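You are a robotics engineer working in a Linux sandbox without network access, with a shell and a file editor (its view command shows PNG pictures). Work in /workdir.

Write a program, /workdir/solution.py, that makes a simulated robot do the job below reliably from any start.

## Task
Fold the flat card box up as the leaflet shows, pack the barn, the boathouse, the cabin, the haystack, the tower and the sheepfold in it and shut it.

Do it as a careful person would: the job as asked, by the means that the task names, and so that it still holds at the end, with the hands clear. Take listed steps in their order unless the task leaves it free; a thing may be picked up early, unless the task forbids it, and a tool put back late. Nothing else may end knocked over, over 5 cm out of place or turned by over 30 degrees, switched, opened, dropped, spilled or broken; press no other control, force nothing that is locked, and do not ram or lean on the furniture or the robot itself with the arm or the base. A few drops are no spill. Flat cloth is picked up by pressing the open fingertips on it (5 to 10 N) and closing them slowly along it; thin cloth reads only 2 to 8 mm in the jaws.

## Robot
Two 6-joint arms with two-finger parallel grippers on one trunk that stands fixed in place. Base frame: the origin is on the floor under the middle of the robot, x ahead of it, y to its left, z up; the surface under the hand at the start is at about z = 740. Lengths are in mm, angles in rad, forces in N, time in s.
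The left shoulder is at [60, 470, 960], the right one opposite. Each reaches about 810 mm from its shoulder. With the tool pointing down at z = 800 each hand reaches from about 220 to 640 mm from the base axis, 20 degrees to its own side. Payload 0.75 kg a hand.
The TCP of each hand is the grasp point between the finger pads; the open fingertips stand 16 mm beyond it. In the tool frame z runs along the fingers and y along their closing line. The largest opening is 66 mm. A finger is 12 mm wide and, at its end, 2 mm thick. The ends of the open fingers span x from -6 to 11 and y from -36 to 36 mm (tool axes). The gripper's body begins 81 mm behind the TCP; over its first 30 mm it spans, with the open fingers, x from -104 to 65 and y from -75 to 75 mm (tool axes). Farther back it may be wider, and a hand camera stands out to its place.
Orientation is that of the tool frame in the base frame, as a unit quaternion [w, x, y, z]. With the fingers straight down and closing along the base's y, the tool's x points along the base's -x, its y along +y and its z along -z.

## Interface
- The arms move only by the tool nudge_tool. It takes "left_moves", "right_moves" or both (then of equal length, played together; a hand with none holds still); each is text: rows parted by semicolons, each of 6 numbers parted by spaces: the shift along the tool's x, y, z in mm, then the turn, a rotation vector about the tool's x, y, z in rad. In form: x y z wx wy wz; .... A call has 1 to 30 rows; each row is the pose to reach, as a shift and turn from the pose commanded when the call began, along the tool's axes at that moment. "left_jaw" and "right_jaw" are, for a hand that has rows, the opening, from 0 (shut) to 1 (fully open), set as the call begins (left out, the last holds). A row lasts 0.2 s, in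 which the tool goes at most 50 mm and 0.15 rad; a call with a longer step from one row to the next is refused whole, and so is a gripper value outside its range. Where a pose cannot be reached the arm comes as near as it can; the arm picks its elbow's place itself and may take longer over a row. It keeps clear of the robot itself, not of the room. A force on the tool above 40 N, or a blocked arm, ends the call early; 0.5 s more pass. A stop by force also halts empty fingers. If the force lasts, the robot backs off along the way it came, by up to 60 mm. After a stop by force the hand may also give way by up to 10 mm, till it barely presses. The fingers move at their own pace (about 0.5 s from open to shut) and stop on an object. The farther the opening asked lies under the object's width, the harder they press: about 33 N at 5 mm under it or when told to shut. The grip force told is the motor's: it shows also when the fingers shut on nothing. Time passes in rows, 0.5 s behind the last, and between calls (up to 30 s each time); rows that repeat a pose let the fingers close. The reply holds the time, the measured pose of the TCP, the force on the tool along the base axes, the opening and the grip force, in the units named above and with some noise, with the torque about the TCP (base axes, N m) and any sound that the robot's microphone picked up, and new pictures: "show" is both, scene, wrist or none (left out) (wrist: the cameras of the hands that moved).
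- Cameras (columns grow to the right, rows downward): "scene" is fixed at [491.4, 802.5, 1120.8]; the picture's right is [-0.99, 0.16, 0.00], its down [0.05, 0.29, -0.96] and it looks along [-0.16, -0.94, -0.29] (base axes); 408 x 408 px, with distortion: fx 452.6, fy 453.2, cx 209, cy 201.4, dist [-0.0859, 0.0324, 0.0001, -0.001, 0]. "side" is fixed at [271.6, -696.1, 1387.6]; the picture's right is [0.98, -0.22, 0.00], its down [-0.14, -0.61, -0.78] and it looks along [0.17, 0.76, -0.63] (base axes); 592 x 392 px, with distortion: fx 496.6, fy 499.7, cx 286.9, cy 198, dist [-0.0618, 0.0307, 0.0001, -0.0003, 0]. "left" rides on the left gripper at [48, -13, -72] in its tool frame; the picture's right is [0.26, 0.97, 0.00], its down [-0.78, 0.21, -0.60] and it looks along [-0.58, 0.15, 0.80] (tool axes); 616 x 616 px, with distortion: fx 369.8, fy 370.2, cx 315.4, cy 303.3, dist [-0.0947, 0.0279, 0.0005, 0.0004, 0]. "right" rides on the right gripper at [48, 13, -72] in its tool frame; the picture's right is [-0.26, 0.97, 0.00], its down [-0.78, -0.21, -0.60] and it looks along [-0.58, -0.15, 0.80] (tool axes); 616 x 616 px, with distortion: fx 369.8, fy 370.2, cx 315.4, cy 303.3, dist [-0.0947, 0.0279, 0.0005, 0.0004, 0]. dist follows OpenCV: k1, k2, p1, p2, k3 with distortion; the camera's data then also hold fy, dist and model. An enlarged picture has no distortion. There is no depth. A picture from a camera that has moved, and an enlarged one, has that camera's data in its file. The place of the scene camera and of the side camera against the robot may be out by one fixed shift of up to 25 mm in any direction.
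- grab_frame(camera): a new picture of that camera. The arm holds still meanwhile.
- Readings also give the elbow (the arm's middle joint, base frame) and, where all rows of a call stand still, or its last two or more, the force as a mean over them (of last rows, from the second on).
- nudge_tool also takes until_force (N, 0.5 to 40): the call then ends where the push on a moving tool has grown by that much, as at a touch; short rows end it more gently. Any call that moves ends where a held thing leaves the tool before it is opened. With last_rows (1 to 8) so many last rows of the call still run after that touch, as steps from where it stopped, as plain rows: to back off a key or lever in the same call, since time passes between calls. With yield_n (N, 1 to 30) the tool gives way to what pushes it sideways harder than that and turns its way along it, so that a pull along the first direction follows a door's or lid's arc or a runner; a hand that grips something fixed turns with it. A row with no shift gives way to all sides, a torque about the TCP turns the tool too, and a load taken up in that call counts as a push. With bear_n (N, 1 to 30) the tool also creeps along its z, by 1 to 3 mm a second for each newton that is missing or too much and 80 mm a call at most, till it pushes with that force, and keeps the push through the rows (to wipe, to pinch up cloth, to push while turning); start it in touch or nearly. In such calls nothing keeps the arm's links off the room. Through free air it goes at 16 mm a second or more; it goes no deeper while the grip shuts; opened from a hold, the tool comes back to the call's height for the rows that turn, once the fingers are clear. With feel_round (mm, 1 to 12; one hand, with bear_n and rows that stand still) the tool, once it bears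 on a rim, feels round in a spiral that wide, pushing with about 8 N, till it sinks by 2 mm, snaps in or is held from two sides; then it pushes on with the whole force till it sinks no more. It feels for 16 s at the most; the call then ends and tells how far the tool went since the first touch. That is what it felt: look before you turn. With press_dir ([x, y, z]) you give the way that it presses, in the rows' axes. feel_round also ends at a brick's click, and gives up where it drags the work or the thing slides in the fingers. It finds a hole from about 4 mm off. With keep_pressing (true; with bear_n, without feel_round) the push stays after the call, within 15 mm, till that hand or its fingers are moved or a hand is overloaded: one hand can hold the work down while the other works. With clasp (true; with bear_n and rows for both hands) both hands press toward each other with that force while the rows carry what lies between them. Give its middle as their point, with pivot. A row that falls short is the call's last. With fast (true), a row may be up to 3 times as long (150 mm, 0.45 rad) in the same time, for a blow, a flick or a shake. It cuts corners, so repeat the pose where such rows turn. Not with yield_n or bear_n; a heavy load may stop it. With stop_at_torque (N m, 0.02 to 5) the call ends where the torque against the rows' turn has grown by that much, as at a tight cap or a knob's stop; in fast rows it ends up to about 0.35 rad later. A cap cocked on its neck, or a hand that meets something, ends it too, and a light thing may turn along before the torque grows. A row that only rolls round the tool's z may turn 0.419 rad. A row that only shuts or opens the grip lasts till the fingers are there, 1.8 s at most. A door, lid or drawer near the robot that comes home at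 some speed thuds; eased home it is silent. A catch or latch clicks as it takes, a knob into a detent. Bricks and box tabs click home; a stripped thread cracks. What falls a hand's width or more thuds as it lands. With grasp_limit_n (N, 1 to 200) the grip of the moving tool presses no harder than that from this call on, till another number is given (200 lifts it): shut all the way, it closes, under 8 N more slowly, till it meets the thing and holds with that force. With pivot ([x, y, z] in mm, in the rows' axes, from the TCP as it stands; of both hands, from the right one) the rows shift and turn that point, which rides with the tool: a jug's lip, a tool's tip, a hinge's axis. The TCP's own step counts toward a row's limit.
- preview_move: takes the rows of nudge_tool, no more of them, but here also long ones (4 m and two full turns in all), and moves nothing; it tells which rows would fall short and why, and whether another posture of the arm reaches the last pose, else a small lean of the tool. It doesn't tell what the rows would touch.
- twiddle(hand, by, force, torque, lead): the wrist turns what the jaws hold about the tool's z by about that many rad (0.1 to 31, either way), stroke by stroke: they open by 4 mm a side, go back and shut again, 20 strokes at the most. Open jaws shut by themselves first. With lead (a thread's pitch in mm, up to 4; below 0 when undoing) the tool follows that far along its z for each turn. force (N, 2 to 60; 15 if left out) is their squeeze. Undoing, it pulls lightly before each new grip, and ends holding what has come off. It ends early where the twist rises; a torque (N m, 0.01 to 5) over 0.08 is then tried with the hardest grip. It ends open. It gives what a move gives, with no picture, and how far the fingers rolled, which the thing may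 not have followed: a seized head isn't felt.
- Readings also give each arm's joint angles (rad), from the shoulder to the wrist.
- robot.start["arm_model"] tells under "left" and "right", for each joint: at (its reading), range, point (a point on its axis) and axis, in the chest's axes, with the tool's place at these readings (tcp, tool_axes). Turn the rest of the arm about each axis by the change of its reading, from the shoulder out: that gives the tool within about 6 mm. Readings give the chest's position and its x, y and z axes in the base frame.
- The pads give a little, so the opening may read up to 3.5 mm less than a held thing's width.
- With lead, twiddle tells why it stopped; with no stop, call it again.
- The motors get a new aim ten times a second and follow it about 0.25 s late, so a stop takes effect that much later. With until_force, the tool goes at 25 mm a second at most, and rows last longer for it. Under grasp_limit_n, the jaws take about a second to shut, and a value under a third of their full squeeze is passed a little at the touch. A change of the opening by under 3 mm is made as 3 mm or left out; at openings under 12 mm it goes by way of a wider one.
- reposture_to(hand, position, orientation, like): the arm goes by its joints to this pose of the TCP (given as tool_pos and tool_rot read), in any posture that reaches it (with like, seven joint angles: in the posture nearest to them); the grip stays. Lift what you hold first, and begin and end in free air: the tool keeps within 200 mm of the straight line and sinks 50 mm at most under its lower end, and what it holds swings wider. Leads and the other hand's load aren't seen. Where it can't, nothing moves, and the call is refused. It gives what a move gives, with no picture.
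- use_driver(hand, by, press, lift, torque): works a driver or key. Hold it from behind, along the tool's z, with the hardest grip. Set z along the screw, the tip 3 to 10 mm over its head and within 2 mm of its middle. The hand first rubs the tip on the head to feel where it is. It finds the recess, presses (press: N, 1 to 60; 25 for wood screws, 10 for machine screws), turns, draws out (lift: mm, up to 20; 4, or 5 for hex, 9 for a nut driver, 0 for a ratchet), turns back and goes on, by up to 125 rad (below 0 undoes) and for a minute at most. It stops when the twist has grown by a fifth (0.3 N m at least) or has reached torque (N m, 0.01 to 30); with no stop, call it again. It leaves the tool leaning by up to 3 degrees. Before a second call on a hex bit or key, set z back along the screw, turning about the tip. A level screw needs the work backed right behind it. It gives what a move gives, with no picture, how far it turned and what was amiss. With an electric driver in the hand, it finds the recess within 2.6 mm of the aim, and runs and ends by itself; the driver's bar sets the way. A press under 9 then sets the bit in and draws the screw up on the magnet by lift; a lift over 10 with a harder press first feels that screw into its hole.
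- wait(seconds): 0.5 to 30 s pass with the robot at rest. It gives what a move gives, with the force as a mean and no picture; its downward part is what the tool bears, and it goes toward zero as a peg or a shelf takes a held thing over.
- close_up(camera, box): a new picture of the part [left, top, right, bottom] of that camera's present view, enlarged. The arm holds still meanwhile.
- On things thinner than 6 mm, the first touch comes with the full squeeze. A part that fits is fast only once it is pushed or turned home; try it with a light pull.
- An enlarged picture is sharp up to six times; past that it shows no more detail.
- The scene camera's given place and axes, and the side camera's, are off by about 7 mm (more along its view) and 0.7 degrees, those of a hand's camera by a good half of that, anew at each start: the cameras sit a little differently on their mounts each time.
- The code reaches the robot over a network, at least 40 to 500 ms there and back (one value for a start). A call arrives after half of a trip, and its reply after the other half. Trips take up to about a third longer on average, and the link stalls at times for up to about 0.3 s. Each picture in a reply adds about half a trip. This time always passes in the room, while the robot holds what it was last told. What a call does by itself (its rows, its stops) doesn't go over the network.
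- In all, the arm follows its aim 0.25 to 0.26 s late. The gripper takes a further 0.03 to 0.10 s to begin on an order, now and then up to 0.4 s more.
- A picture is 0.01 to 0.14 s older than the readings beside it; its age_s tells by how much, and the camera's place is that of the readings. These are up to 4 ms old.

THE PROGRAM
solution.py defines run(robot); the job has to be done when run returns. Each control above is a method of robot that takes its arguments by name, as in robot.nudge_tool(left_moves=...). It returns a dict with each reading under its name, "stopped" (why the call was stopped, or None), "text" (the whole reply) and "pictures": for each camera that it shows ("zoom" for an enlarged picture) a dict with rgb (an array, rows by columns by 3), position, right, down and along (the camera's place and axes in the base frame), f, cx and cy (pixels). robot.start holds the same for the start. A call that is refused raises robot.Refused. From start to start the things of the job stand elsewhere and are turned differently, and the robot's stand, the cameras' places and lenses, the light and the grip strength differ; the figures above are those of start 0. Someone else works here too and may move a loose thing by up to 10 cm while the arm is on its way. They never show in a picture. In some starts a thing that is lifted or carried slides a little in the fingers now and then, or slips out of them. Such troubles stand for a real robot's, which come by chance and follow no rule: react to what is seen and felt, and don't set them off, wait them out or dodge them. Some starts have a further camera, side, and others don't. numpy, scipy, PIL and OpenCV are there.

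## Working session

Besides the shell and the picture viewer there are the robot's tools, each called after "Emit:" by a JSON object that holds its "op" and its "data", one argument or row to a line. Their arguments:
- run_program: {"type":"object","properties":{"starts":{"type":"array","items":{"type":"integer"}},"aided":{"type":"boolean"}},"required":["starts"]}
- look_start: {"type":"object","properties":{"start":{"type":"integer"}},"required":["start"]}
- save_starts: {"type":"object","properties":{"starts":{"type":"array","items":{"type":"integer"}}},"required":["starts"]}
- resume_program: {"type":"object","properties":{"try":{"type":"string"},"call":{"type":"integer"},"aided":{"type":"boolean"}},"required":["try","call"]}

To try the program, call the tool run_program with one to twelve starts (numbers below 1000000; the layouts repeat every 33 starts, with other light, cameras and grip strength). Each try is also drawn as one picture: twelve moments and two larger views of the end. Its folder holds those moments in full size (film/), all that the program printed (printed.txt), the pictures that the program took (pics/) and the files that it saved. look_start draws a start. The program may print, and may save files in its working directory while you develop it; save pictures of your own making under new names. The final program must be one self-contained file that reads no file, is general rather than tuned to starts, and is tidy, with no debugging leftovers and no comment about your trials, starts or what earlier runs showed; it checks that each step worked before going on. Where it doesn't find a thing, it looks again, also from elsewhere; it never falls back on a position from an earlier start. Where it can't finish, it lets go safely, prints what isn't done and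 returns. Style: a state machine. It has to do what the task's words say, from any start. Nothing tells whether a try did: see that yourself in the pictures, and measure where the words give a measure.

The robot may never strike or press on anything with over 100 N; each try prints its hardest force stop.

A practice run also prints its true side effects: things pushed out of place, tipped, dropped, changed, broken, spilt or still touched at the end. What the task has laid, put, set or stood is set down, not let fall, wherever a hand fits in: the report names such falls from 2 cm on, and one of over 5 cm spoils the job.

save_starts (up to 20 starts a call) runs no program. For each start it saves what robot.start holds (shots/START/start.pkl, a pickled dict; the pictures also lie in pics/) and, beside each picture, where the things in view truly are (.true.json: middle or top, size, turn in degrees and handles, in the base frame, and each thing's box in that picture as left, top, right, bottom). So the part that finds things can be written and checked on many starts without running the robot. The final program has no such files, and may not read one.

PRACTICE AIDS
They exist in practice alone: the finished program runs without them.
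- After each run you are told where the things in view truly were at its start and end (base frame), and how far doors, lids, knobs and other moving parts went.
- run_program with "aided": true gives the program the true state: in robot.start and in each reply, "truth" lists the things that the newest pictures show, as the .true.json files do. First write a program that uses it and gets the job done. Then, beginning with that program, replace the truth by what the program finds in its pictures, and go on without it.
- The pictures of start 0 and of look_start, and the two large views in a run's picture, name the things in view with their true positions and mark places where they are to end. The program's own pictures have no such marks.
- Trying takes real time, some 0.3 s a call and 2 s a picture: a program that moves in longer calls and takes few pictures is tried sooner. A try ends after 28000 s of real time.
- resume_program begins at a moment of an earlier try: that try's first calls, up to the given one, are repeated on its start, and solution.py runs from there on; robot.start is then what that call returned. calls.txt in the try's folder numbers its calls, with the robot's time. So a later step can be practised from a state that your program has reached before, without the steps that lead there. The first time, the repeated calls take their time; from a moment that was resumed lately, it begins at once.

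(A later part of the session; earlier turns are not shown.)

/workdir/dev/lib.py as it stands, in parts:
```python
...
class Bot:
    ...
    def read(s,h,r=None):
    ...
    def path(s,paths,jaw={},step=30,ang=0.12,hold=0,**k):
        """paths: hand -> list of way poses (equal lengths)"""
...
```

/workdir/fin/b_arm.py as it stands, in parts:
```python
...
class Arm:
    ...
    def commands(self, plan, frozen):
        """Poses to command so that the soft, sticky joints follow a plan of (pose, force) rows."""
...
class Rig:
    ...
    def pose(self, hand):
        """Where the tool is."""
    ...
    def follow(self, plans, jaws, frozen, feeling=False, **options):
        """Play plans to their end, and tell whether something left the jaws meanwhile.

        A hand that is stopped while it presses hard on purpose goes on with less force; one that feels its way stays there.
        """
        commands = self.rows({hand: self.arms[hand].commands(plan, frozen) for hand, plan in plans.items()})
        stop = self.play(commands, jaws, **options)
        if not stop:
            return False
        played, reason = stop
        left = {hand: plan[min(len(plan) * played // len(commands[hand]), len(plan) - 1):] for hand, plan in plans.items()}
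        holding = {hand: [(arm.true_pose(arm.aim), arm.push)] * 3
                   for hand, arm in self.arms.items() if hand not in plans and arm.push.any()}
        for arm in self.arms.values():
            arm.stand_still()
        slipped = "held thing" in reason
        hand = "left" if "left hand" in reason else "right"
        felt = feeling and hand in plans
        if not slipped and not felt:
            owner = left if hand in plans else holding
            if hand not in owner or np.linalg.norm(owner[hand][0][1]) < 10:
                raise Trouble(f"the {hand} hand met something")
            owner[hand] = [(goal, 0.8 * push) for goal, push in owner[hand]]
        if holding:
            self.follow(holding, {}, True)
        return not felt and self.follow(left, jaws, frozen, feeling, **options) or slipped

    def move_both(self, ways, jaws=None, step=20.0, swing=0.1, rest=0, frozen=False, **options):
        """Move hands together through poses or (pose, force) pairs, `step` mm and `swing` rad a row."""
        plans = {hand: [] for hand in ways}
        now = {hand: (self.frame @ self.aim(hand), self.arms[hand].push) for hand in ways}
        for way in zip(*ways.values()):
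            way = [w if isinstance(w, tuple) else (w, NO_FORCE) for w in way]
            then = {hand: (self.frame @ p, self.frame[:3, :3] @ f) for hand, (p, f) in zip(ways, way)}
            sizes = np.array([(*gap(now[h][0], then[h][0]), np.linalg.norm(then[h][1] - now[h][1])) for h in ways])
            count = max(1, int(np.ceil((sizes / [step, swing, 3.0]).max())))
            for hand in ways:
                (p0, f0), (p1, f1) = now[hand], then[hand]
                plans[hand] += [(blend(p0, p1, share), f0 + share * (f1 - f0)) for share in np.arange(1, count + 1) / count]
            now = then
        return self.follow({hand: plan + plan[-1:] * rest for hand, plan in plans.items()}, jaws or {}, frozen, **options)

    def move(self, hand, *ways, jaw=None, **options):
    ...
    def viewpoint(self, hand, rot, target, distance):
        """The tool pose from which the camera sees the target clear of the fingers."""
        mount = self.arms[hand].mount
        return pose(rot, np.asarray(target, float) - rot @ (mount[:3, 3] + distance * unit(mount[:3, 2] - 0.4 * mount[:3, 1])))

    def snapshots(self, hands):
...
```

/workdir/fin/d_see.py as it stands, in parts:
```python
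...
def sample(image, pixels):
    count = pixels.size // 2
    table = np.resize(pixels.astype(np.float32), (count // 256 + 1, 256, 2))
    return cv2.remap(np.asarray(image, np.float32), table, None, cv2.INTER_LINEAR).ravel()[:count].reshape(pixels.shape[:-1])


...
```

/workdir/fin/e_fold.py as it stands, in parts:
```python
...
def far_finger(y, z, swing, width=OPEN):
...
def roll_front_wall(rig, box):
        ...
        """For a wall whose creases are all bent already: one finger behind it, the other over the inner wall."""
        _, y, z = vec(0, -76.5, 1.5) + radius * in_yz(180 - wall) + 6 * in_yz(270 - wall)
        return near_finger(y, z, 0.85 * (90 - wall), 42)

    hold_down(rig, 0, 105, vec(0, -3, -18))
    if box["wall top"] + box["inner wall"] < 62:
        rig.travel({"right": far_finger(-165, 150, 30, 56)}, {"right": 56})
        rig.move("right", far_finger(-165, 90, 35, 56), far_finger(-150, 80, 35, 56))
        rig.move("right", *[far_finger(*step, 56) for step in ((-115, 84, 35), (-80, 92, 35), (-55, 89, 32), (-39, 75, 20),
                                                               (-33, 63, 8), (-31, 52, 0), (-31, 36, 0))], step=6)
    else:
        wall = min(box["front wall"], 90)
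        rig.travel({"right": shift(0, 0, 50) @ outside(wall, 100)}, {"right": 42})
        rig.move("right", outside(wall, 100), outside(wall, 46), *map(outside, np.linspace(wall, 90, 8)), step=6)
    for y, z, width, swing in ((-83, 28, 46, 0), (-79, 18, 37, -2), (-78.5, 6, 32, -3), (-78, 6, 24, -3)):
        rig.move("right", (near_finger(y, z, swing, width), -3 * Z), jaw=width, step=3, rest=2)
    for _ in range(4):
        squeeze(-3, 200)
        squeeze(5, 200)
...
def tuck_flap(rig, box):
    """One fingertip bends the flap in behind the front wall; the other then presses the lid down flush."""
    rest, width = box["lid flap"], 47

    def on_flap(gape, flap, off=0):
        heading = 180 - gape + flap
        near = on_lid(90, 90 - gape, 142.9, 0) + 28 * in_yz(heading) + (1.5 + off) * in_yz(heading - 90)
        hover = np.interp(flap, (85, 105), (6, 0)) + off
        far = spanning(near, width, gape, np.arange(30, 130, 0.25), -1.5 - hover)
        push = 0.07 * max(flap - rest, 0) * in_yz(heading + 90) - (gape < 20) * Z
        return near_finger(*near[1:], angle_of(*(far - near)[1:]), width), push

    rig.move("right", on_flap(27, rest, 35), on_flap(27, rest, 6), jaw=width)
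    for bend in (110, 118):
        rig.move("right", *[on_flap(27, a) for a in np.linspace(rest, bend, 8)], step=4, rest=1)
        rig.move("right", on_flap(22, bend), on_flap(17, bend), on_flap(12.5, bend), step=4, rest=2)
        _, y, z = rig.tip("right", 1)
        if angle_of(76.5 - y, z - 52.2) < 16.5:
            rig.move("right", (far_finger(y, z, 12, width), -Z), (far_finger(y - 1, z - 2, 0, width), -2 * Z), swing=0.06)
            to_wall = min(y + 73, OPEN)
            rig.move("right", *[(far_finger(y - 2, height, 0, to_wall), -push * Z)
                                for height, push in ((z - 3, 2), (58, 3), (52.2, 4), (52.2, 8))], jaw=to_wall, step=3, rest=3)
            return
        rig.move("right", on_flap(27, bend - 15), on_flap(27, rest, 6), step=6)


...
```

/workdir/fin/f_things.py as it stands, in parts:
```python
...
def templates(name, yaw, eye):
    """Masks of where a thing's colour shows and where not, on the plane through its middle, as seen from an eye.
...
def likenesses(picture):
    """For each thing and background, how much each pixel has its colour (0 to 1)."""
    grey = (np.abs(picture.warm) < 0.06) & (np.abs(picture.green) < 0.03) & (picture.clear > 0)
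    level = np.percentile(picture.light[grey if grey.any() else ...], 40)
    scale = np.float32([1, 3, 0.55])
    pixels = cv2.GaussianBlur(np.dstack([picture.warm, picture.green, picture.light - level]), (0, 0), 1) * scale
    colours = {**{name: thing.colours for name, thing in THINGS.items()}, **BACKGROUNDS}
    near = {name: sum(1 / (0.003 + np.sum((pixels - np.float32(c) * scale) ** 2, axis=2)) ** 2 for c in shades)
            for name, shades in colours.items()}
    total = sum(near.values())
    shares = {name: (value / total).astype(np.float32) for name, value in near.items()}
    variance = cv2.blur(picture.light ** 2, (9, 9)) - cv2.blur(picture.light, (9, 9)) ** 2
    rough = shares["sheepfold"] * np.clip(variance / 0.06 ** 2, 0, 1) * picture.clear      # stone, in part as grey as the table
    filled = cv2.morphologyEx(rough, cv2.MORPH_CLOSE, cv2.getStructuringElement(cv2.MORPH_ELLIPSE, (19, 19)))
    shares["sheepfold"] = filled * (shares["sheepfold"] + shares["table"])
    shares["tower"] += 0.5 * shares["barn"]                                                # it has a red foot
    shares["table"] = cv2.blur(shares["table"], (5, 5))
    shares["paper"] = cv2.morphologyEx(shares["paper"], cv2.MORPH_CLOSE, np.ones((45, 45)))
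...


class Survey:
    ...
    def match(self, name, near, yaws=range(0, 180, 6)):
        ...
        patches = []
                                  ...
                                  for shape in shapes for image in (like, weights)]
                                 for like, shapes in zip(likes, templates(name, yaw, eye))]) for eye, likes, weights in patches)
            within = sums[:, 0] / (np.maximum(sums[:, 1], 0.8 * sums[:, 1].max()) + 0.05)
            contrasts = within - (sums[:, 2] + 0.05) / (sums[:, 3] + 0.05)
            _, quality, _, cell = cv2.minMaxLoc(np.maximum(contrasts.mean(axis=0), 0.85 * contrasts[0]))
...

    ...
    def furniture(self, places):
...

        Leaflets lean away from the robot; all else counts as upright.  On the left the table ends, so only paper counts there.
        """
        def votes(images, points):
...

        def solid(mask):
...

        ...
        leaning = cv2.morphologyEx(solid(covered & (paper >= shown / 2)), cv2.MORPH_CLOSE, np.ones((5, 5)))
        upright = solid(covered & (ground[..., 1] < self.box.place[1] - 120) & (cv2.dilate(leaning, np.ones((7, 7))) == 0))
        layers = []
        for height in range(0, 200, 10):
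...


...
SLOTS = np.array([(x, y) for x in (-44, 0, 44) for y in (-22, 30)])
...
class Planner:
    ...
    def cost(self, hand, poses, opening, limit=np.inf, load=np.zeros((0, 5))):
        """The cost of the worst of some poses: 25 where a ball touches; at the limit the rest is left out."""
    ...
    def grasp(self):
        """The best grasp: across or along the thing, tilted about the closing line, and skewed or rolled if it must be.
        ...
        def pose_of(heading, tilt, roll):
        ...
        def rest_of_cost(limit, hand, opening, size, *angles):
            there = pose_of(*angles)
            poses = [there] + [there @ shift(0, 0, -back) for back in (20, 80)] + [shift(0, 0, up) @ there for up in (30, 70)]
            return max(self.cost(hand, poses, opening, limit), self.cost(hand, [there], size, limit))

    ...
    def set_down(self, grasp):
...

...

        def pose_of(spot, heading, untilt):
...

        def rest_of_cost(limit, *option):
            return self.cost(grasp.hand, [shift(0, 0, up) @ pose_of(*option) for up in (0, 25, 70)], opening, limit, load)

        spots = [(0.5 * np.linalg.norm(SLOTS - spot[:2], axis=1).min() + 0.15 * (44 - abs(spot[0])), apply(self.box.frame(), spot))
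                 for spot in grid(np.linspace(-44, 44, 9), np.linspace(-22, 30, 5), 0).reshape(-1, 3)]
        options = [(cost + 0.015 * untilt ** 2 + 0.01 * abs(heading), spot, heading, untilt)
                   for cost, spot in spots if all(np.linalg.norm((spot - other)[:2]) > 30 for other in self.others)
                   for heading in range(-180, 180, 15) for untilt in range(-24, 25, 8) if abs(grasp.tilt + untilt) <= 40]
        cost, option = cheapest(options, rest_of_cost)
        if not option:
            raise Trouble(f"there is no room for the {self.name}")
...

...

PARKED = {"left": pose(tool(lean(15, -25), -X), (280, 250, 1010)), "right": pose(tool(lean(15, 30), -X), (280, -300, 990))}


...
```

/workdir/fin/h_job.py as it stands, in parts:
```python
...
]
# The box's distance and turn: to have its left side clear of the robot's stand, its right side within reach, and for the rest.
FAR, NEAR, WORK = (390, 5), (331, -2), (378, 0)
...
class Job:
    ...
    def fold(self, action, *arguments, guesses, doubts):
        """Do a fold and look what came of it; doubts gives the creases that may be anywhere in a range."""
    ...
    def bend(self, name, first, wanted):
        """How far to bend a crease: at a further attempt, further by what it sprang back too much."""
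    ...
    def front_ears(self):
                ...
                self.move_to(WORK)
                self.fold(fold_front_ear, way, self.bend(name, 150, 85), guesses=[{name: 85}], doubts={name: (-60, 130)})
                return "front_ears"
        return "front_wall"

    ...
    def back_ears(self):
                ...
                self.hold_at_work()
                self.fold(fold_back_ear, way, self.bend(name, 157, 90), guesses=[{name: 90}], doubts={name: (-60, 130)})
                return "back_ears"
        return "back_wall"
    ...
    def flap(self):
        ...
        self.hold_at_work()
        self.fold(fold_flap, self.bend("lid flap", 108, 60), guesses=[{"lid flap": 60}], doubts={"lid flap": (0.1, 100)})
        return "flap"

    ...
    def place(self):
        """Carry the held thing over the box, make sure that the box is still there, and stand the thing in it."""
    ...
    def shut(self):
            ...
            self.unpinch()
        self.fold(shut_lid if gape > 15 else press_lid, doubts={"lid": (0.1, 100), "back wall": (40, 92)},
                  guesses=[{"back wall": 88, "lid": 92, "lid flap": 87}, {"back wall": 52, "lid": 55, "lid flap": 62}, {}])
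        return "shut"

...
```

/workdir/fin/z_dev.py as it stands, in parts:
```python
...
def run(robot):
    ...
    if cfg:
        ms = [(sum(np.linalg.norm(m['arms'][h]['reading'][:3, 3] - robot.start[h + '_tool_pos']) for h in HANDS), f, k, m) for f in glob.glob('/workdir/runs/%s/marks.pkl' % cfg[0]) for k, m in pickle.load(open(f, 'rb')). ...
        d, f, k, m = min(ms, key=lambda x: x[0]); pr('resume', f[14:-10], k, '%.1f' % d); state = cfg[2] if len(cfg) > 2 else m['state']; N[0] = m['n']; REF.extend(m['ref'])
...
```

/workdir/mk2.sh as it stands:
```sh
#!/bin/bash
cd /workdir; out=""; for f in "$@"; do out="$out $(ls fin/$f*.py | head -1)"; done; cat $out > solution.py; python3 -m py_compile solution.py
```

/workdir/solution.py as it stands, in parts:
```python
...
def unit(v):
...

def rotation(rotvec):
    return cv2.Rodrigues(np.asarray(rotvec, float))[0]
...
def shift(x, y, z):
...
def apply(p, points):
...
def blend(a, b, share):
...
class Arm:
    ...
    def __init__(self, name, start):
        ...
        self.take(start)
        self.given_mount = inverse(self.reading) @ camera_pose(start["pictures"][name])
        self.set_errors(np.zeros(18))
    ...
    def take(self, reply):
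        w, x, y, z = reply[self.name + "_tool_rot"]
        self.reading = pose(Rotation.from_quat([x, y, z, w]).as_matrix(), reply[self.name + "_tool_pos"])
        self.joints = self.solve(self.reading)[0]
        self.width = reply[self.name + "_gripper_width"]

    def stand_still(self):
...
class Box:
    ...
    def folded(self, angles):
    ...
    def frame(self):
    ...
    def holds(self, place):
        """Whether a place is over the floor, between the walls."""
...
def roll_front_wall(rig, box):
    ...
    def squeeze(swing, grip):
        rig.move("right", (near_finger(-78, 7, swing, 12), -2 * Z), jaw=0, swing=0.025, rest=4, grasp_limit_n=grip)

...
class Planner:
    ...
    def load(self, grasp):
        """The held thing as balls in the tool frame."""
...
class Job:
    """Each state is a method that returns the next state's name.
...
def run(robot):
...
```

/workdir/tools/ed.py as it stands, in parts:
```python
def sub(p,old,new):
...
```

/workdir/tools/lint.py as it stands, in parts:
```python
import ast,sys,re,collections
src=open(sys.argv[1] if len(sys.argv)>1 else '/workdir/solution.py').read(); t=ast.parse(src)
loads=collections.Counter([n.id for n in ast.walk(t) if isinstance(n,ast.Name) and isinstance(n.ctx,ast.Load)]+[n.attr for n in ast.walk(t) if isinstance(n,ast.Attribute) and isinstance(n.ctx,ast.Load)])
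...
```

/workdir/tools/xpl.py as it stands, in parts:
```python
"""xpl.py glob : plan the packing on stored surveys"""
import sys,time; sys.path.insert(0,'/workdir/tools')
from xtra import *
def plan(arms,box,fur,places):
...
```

```bash
cd /workdir; cat > /tmp/e2.py <<'EOF'
import sys; sys.path.insert(0,'/workdir/tools')
from ed import *
sub('b_arm.py', "A hand that is stopped while it presses hard on purpose goes on with less force; one that feels its way stays there.",
    "A hand that is stopped while it presses on purpose goes on with less force; one that feels its way stays there.")
sub('b_arm.py', "        left = {hand: plan[min(len(plan) * played // len(commands[hand]), len(plan) - 1):] for hand, plan in plans.items()}\n",
    "        remaining = {hand: plan[min(len(plan) * played // len(commands[hand]), len(plan) - 1):]\n                     for hand, plan in plans.items()}\n")
sub('b_arm.py', "owner = left if hand", "owner = remaining if hand")
sub('b_arm.py', "self.follow(left, jaws", "self.follow(remaining, jaws")
sub('b_arm.py', "                plans[hand] += [(blend(p0, p1, share), f0 + share * (f1 - f0)) for share in np.arange(1, count + 1) / count]\n",
    "                plans[hand] += [(blend(p0, p1, share), f0 + share * (f1 - f0))\n                                for share in np.arange(1, count + 1) / count]\n")
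sub('b_arm.py', "        return self.follow({hand: plan + plan[-1:] * rest for hand, plan in plans.items()}, jaws or {}, frozen, **options)\n",
    "        plans = {hand: plan + plan[-1:] * rest for hand, plan in plans.items()}\n        return self.follow(plans, jaws or {}, frozen, **options)\n")
sub('b_arm.py', "        return pose(rot, np.asarray(target, float) - rot @ (mount[:3, 3] + distance * unit(mount[:3, 2] - 0.4 * mount[:3, 1])))\n",
    "        seen = mount[:3, 3] + distance * unit(mount[:3, 2] - 0.4 * mount[:3, 1])\n        return pose(rot, np.asarray(target, float) - rot @ seen)\n")
sub('d_see.py', "    return cv2.remap(np.asarray(image, np.float32), table, None, cv2.INTER_LINEAR).ravel()[:count].reshape(pixels.shape[:-1])\n",
    "    values = cv2.remap(np.asarray(image, np.float32), table, None, cv2.INTER_LINEAR)\n    return values.ravel()[:count].reshape(pixels.shape[:-1])\n")
sub('e_fold.py', '''        rig.move("right", *[far_finger(*step, 56) for step in ((-115, 84, 35), (-80, 92, 35), (-55, 89, 32), (-39, 75, 20),
                                                               (-33, 63, 8), (-31, 52, 0), (-31, 36, 0))], step=6)
''', '''        over = (-115, 84, 35), (-80, 92, 35), (-55, 89, 32), (-39, 75, 20), (-33, 63, 8), (-31, 52, 0), (-31, 36, 0)
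        rig.move("right", *[far_finger(*step, 56) for step in over], step=6)
''')
sub('e_fold.py', '''(far_finger(y, z, 12, width), -Z), (far_finger(y - 1, z - 2, 0, width), -2 * Z), swing=0.06)
''', '''(far_finger(y, z, 12, width), -Z), (far_finger(y - 1, z - 2, 0, width), -2 * Z),
                     swing=0.06)
''')
sub('e_fold.py', '''            rig.move("right", *[(far_finger(y - 2, height, 0, to_wall), -push * Z)
                                for height, push in ((z - 3, 2), (58, 3), (52.2, 4), (52.2, 8))], jaw=to_wall, step=3, rest=3)
''', '''            presses = [(far_finger(y - 2, height, 0, to_wall), -push * Z)
                       for height, push in ((z - 3, 2), (58, 3), (52.2, 4), (52.2, 8))]
            rig.move("right", *presses, jaw=to_wall, step=3, rest=3)
''')
sub('f_things.py', '''    """For each thing and background, how much each pixel has its colour (0 to 1)."""
''', '''    """For each thing and background, how much each pixel has its colour (0 to 1).

    The sheepfold's stones are in part as grey as the table, but rough; the tower's foot is as red as the barn.
    """
''')
sub('f_things.py', " * picture.clear      # stone, in part as grey as the table", " * picture.clear")
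sub('f_things.py', '''0.5 * shares["barn"]                                                # it has a red foot''', '''0.5 * shares["barn"]''')
sub('f_things.py', '''for like, shapes in zip(likes, templates(name, yaw, eye))]) for eye, likes, weights in patches)
''', '''for like, shapes in zip(likes, templates(name, yaw, eye))])
                       for eye, likes, weights in patches)
''')
sub('f_things.py', "Leaflets lean away from the robot; all else counts as upright.  On the left the table ends, so only paper counts there.",
    "Leaflets lean away from the robot; all else counts as upright.\n        On the left the table ends, so only paper counts there.")
sub('f_things.py', '''        upright = solid(covered & (ground[..., 1] < self.box.place[1] - 120) & (cv2.dilate(leaning, np.ones((7, 7))) == 0))
''', '''        on_the_right = ground[..., 1] < self.box.place[1] - 120
        upright = solid(covered & on_the_right & (cv2.dilate(leaning, np.ones((7, 7))) == 0))
''')
sub('f_things.py', '''            poses = [there] + [there @ shift(0, 0, -back) for back in (20, 80)] + [shift(0, 0, up) @ there for up in (30, 70)]
''', '''            poses = [there @ shift(0, 0, -back) for back in (0, 20, 80)] + [shift(0, 0, up) @ there for up in (30, 70)]
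''')
sub('f_things.py', '''            return self.cost(grasp.hand, [shift(0, 0, up) @ pose_of(*option) for up in (0, 25, 70)], opening, limit, load)
''', '''            poses = [shift(0, 0, up) @ pose_of(*option) for up in (0, 25, 70)]
            return self.cost(grasp.hand, poses, opening, limit, load)
''')
sub('f_things.py', '''        spots = [(0.5 * np.linalg.norm(SLOTS - spot[:2], axis=1).min() + 0.15 * (44 - abs(spot[0])), apply(self.box.frame(), spot))
''', '''        spots = [(0.5 * np.linalg.norm(SLOTS - spot[:2], axis=1).min() + 0.15 * (44 - abs(spot[0])),
                  apply(self.box.frame(), spot))
''')
sub('f_things.py', '''for heading in range(-180, 180, 15) for untilt in range(-24, 25, 8) if abs(grasp.tilt + untilt) <= 40]
''', '''for heading in range(-180, 180, 15)
                   for untilt in range(-24, 25, 8) if abs(grasp.tilt + untilt) <= 40]
''')
sub('f_things.py', '''(280, 250, 1010)), "right": pose(''', '''(280, 250, 1010)),
          "right": pose(''')
sub('h_job.py', "# The box's distance and turn: to have its left side clear of the robot's stand, its right side within reach, and for the rest.",
    "# The box's distance and turn: with its left side clear of the robot's stand, its right side in reach, and for the rest.")
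sub('h_job.py', '''self.bend(name, 150, 85), guesses=[{name: 85}], doubts={name: (-60, 130)})''', '''self.bend(name, 150, 85),
                          guesses=[{name: 85}], doubts={name: (-60, 130)})''')
sub('h_job.py', '''self.bend(name, 157, 90), guesses=[{name: 90}], doubts={name: (-60, 130)})''', '''self.bend(name, 157, 90),
                          guesses=[{name: 90}], doubts={name: (-60, 130)})''')
sub('h_job.py', '''self.bend("lid flap", 108, 60), guesses=[{"lid flap": 60}], doubts={"lid flap": (0.1, 100)})''', '''self.bend("lid flap", 108, 60),
                  guesses=[{"lid flap": 60}], doubts={"lid flap": (0.1, 100)})''')
sub('h_job.py', '''        self.fold(shut_lid if gape > 15 else press_lid, doubts={"lid": (0.1, 100), "back wall": (40, 92)},
                  guesses=[{"back wall": 88, "lid": 92, "lid flap": 87}, {"back wall": 52, "lid": 55, "lid flap": 62}, {}])
''', '''        closed, sprung = {"back wall": 88, "lid": 92, "lid flap": 87}, {"back wall": 52, "lid": 55, "lid flap": 62}
        self.fold(shut_lid if gape > 15 else press_lid,
                  guesses=[closed, sprung, {}], doubts={"lid": (0.1, 100), "back wall": (40, 92)})
''')
EOF
python3 /tmp/e2.py; ./mk2.sh a_ b_ c_ d_ e_ f_ h_; python3 tools/lint.py; awk 'length>120{print FNR": "$0}' solution.py; ./mk2.sh a_ b_ c_ d_ e_ f_ h_ z_; python3 tools/dry2.py 6 | cut -c1-170; cat tools/xpl.py; timeout 500 python3 tools/xpl.py '073_start79' | cut -c1-200
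```

```text
unused local raise_front_wall box
unused def run
undefined set()
2044 lines; >120: 0  >130: []
survey      t  14 -jump -12@420 hands 58@420 plate 137@420 q5 46@420 room 87@420 street 201@420 table 213@420
lay_out     t  30 -jump -7@868 hands 87@876 plate 61@870 q5 23@873 room 69@877 street 83@873 table 18@877
measure     t  71 -jump -11@420 hands 66@420 plate 51@420 q5 14@420 room 30@420 street 115@420 table 77@420
sides       t 157 -jump -10@420 hands 1@925 plate 7@920 q5 28@890 room 16@888 street 255@420 table -25@888
sides       t 262 -jump -11@868 hands 1@925 plate 41@891 q5 23@1712 room 40@917 street 88@924 table -10@888
sides       t 262 
front_ears  t 327 -jump -11@886 hands 58@420 plate 84@870 q5 25@873 room 67@966 street 98@967 table 4@1712
front_ears  t 370 -jump -11@886 hands 16@972 plate 14@967 q5 28@1712 room 62@967 street 127@972 table 4@1712
front_ears  t 370 
front_wall  t 417 -jump -14@1001 hands 10@1011 plate 35@1001 q5 27@1009 room 49@1000 street 78@1005 table -1@1712
front_wall  t 417 
roll_over   t 472 -jump -11@886 hands 46@1041 plate 107@1712 q5 28@1712 room 84@1712 street 67@1033 table 5@1712
roll_over   t 472 
back_ears   t 507 -jump -9@1088 hands 17@1092 plate 127@1065 q5 41@1090 room 43@1088 street 242@1062 table 64@1089
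back_ears   t 536 -jump -9@420 hands 12@1090 plate 17@1089 q5 24@1090 room 92@1092 table 66@1089
back_ears   t 536 
back_wall   t 567 -jump -10@420 hands 42@1124 plate 129@1120 q5 42@1119 room 90@1124 table 35@1119
back_wall   t 567 
wings       t 614 -jump -11@1157 hands 89@1157 plate 157@1145 q5 44@1157 room 80@1157 table 40@1153
wings       t 660 -jump -17@1153 hands 89@1157 plate 47@1153 q5 30@1153 room 97@1152 table 71@1153
wings       t 660 
flap        t 685 -jump -8@1173 hands 82@1173 plate 142@1173 q5 44@1173 room 49@1173 table 102@1173
flap        t 690 -jump -6@1077 hands 131@1077 plate 121@1076 q5 51@1075 room 95@1076 table 64@1076
"""xpl.py glob : plan the packing on stored surveys"""
import sys,time; sys.path.insert(0,'/workdir/tools')
from xtra import *
def plan(arms,box,fur,places):
    rig=G['Rig'].__new__(G['Rig']); rig.arms=arms; rig.frame=np.eye(4); out=[]; places=dict(places)
    while True:
        Ps=[G['Planner'](rig,box,fur,places,n) for n in places if not box.holds(places[n])]
        if not Ps: break
        gs=[(p.grasp(),p) for p in Ps]; gs=[g for g in gs if g[0]]
        if not gs: out.append('NONE'); break
        g,p=min(gs,key=lambda g:g[0].cost); a=arms[g.hand]; a.width=g.opening-16; a.aim=a.reach(g.pose)[0]; end=p.set_down(g); spot=carried(p.place,g.pose,end); way=p.carry(g,end)
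        c2=p.cost(g.hand,[G['shift'](0,0,u)@end for u in (0,25,70)],g.opening-6,np.inf,p.load(g)); c3=p.cost(g.hand,way,a.width,np.inf,p.load(g))
        T=end@G['inverse'](g.pose)@G['on_table'](*p.place); places[g.name]=np.r_[spot[:2],G['yaw_of'](T)]
        out.append('%s %.0f/%.0f/%.0f h%.0f-%.0f'%(g.hand[0],g.cost,c2,c3,way[0][2,3]-g.pose[2,3],max(w[2,3] for w in way)-g.pose[2,3]))
    return out
if __name__=='__main__':
  done=set()
  for run,e,arms in each(sys.argv[1]):
    if e['by']!='find' or run in done: continue
    done.add(run); box=G['Box'](*e['box']); S=G['Survey'](box).add([pic(d,arms) for d in e['pics']]); F=S.find(); t=time.process_time()
    print(run[4:],' | '.join(plan(arms,box,S.furniture(F),F)),'%.0fs'%(time.process_time()-t),flush=True)Traceback (most recent call last):
  File "/workdir/tools/xpl.py", line 21, in <module>
    print(run[4:],' | '.join(plan(arms,box,S.furniture(F),F)),'%.0fs'%(time.process_time()-t),flush=True)
                             ~~~~^^^^^^^^^^^^^^^^^^^^^^^^^^^
  File "/workdir/tools/xpl.py", line 11, in plan
    g,p=min(gs,key=lambda g:g[0].cost); a=arms[g.hand]; a.width=g.opening-16; a.aim=a.reach(g.pose)[0]; end=p.set_down(g); spot=carried(p.place,g.pose,end); way=p.carry(g,end)
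                                                                                                                                ^^^^^^^
NameError: name 'carried' is not defined
```

```bash
cd /workdir; sed -i "s/spot=carried(/spot=G['carried'](/" tools/xpl.py tools/evp.py; cat > tools/dry3.py <<'EOF'
"""dry3.py run : the FINAL run() logic from a stored 'pick1' mark on a perfect fake robot (solution.py = final build)"""
import sys,pickle,os; sys.path.insert(0,'/workdir/tools'); os.chdir('/tmp')
import numpy as np
from collections import Counter
from scipy.spatial.transform import Rotation as Ro
G={}; exec(open('/workdir/solution.py').read(),G)
m=pickle.load(open('/workdir/runs/%s/marks.pkl'%sys.argv[1],'rb'))['pick1']
class F:
    class Refused(Exception): pass
    start=pickle.load(open('/workdir/shots/0/start.pkl','rb')); P={h:d['reading'] for h,d in m['arms'].items()}; w={'left':66,'right':66}; n=0
    def reply(s):
        r=dict(text='',stopped=None,pictures=s.start['pictures'])
        for h,P in s.P.items():
            q=Ro.from_matrix(P[:3,:3]).as_quat(); r.update({h+'_tool_pos':P[:3,3],h+'_tool_rot':q[[3,0,1,2]],h+'_gripper_width':s.w[h]})
        return r
    def nudge_tool(s,**k):
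        s.n+=1
        for h in s.P:
            if h+'_moves' in k:
                r=np.array(k[h+'_moves'].split(';')[-1].split(),float); s.P[h]=s.P[h]@G['pose'](G['rotation'](r[3:]),r[:3])
                if h+'_jaw' in k: s.w[h]=24 if k.get('grasp_limit_n')==18 else 66*k[h+'_jaw']
        return s.reply()
    def wait(s,seconds): return s.reply()
f=F(); Job=G['Job']; job=Job(f); job.__dict__.update(m['job']); job.box=G['Box'](*m['box'])
for h,d in m['arms'].items(): job.rig.arms[h].__dict__.update(d); job.rig.arms[h].stand_still()
class S:
    def __init__(s,box): pass
    def add(s,p): return s
    def match(s,name,near,*a): return np.array(near,float),float(sys.argv[2]) if job.box.holds(near) else 0.9
    def find(s): return {n:p for n,p in job.places.items() if not job.box.holds(p)}
    def furniture(s,p): return job.furniture
G.update(Survey=S,Picture=lambda *a:0,support=lambda *a:(1,1),locate_box=lambda p,e,d:e[0],Job=lambda r:job)
step=job.step; log=[]
def st(state):
    state='pick' if state=='survey' else state; log.append(state); return step(state)
job.step=st; G['run'](f); print(' '.join(log),f.n); print({n:G['apply'](G['inverse'](job.box.frame()),(*p[:2],0))[:2].round() for n,p in job.places.items()})
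EOF
./mk2.sh a_ b_ c_ d_ e_ f_ h_; time python3 tools/dry3.py 073_start79 0.9;  python3 tools/dry3.py 073_start69 0.1
cat > /tmp/t.py <<'EOF'
import pickle,numpy as np
G={}; exec(open('/workdir/solution.py').read(),G)
st=pickle.load(open('/workdir/shots/0/start.pkl','rb')); arms={h:G['Arm'](h,st) for h in G['HANDS']}
P=[G['Picture'](st['pictures'][h],arms[h]) for h in arms]
b=G['Box']((2000,3000,0)).folded({'left side':90})
print(G['support'](P,b)); print(G['fit_box'](P,[b],{'lid':(0.1,50)})); print(G['fit_camera'](P[0],b)); print(G['Survey'](b).add(P).match('barn',np.array([2000.,3000,0])))
EOF
python3 /tmp/t.py
```

```text
The box is folded, packed and shut.
pick place pick place pick place pick place pick place pick place pick shut shut 132
{'cabin': array([-45.,  31.]), 'sheepfold': array([ 44., -22.]), 'barn': array([47., 30.]), 'haystack': array([-44., -22.]), 'boathouse': array([ 0., 30.]), 'tower': array([ -2., -21.])}
The box is folded, packed and shut.
pick place search pick place search pick place search pick place search pick place search pick place search pick shut shut 239
{'boathouse': array([ 44., -22.]), 'haystack': array([-44.,  30.]), 'cabin': array([45., 30.]), 'sheepfold': array([-43., -22.]), 'tower': array([  0., -22.]), 'barn': array([ 0., 30.])}
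(np.float64(0.0), np.float64(0.0))
(<Box object at 0x7fd87a62e0f0>, np.float64(0.0))
None
(None, 0)
real	0m4.206s
user	0m4.369s
sys	0m0.040s
```

```bash
cd /workdir; mkdir -p final; cp solution.py final/v1.py; tail -20 solution.py | head -5
```

```text
    "shut": (7, "shutting the lid"),
    "recover": (10, None),
}
```

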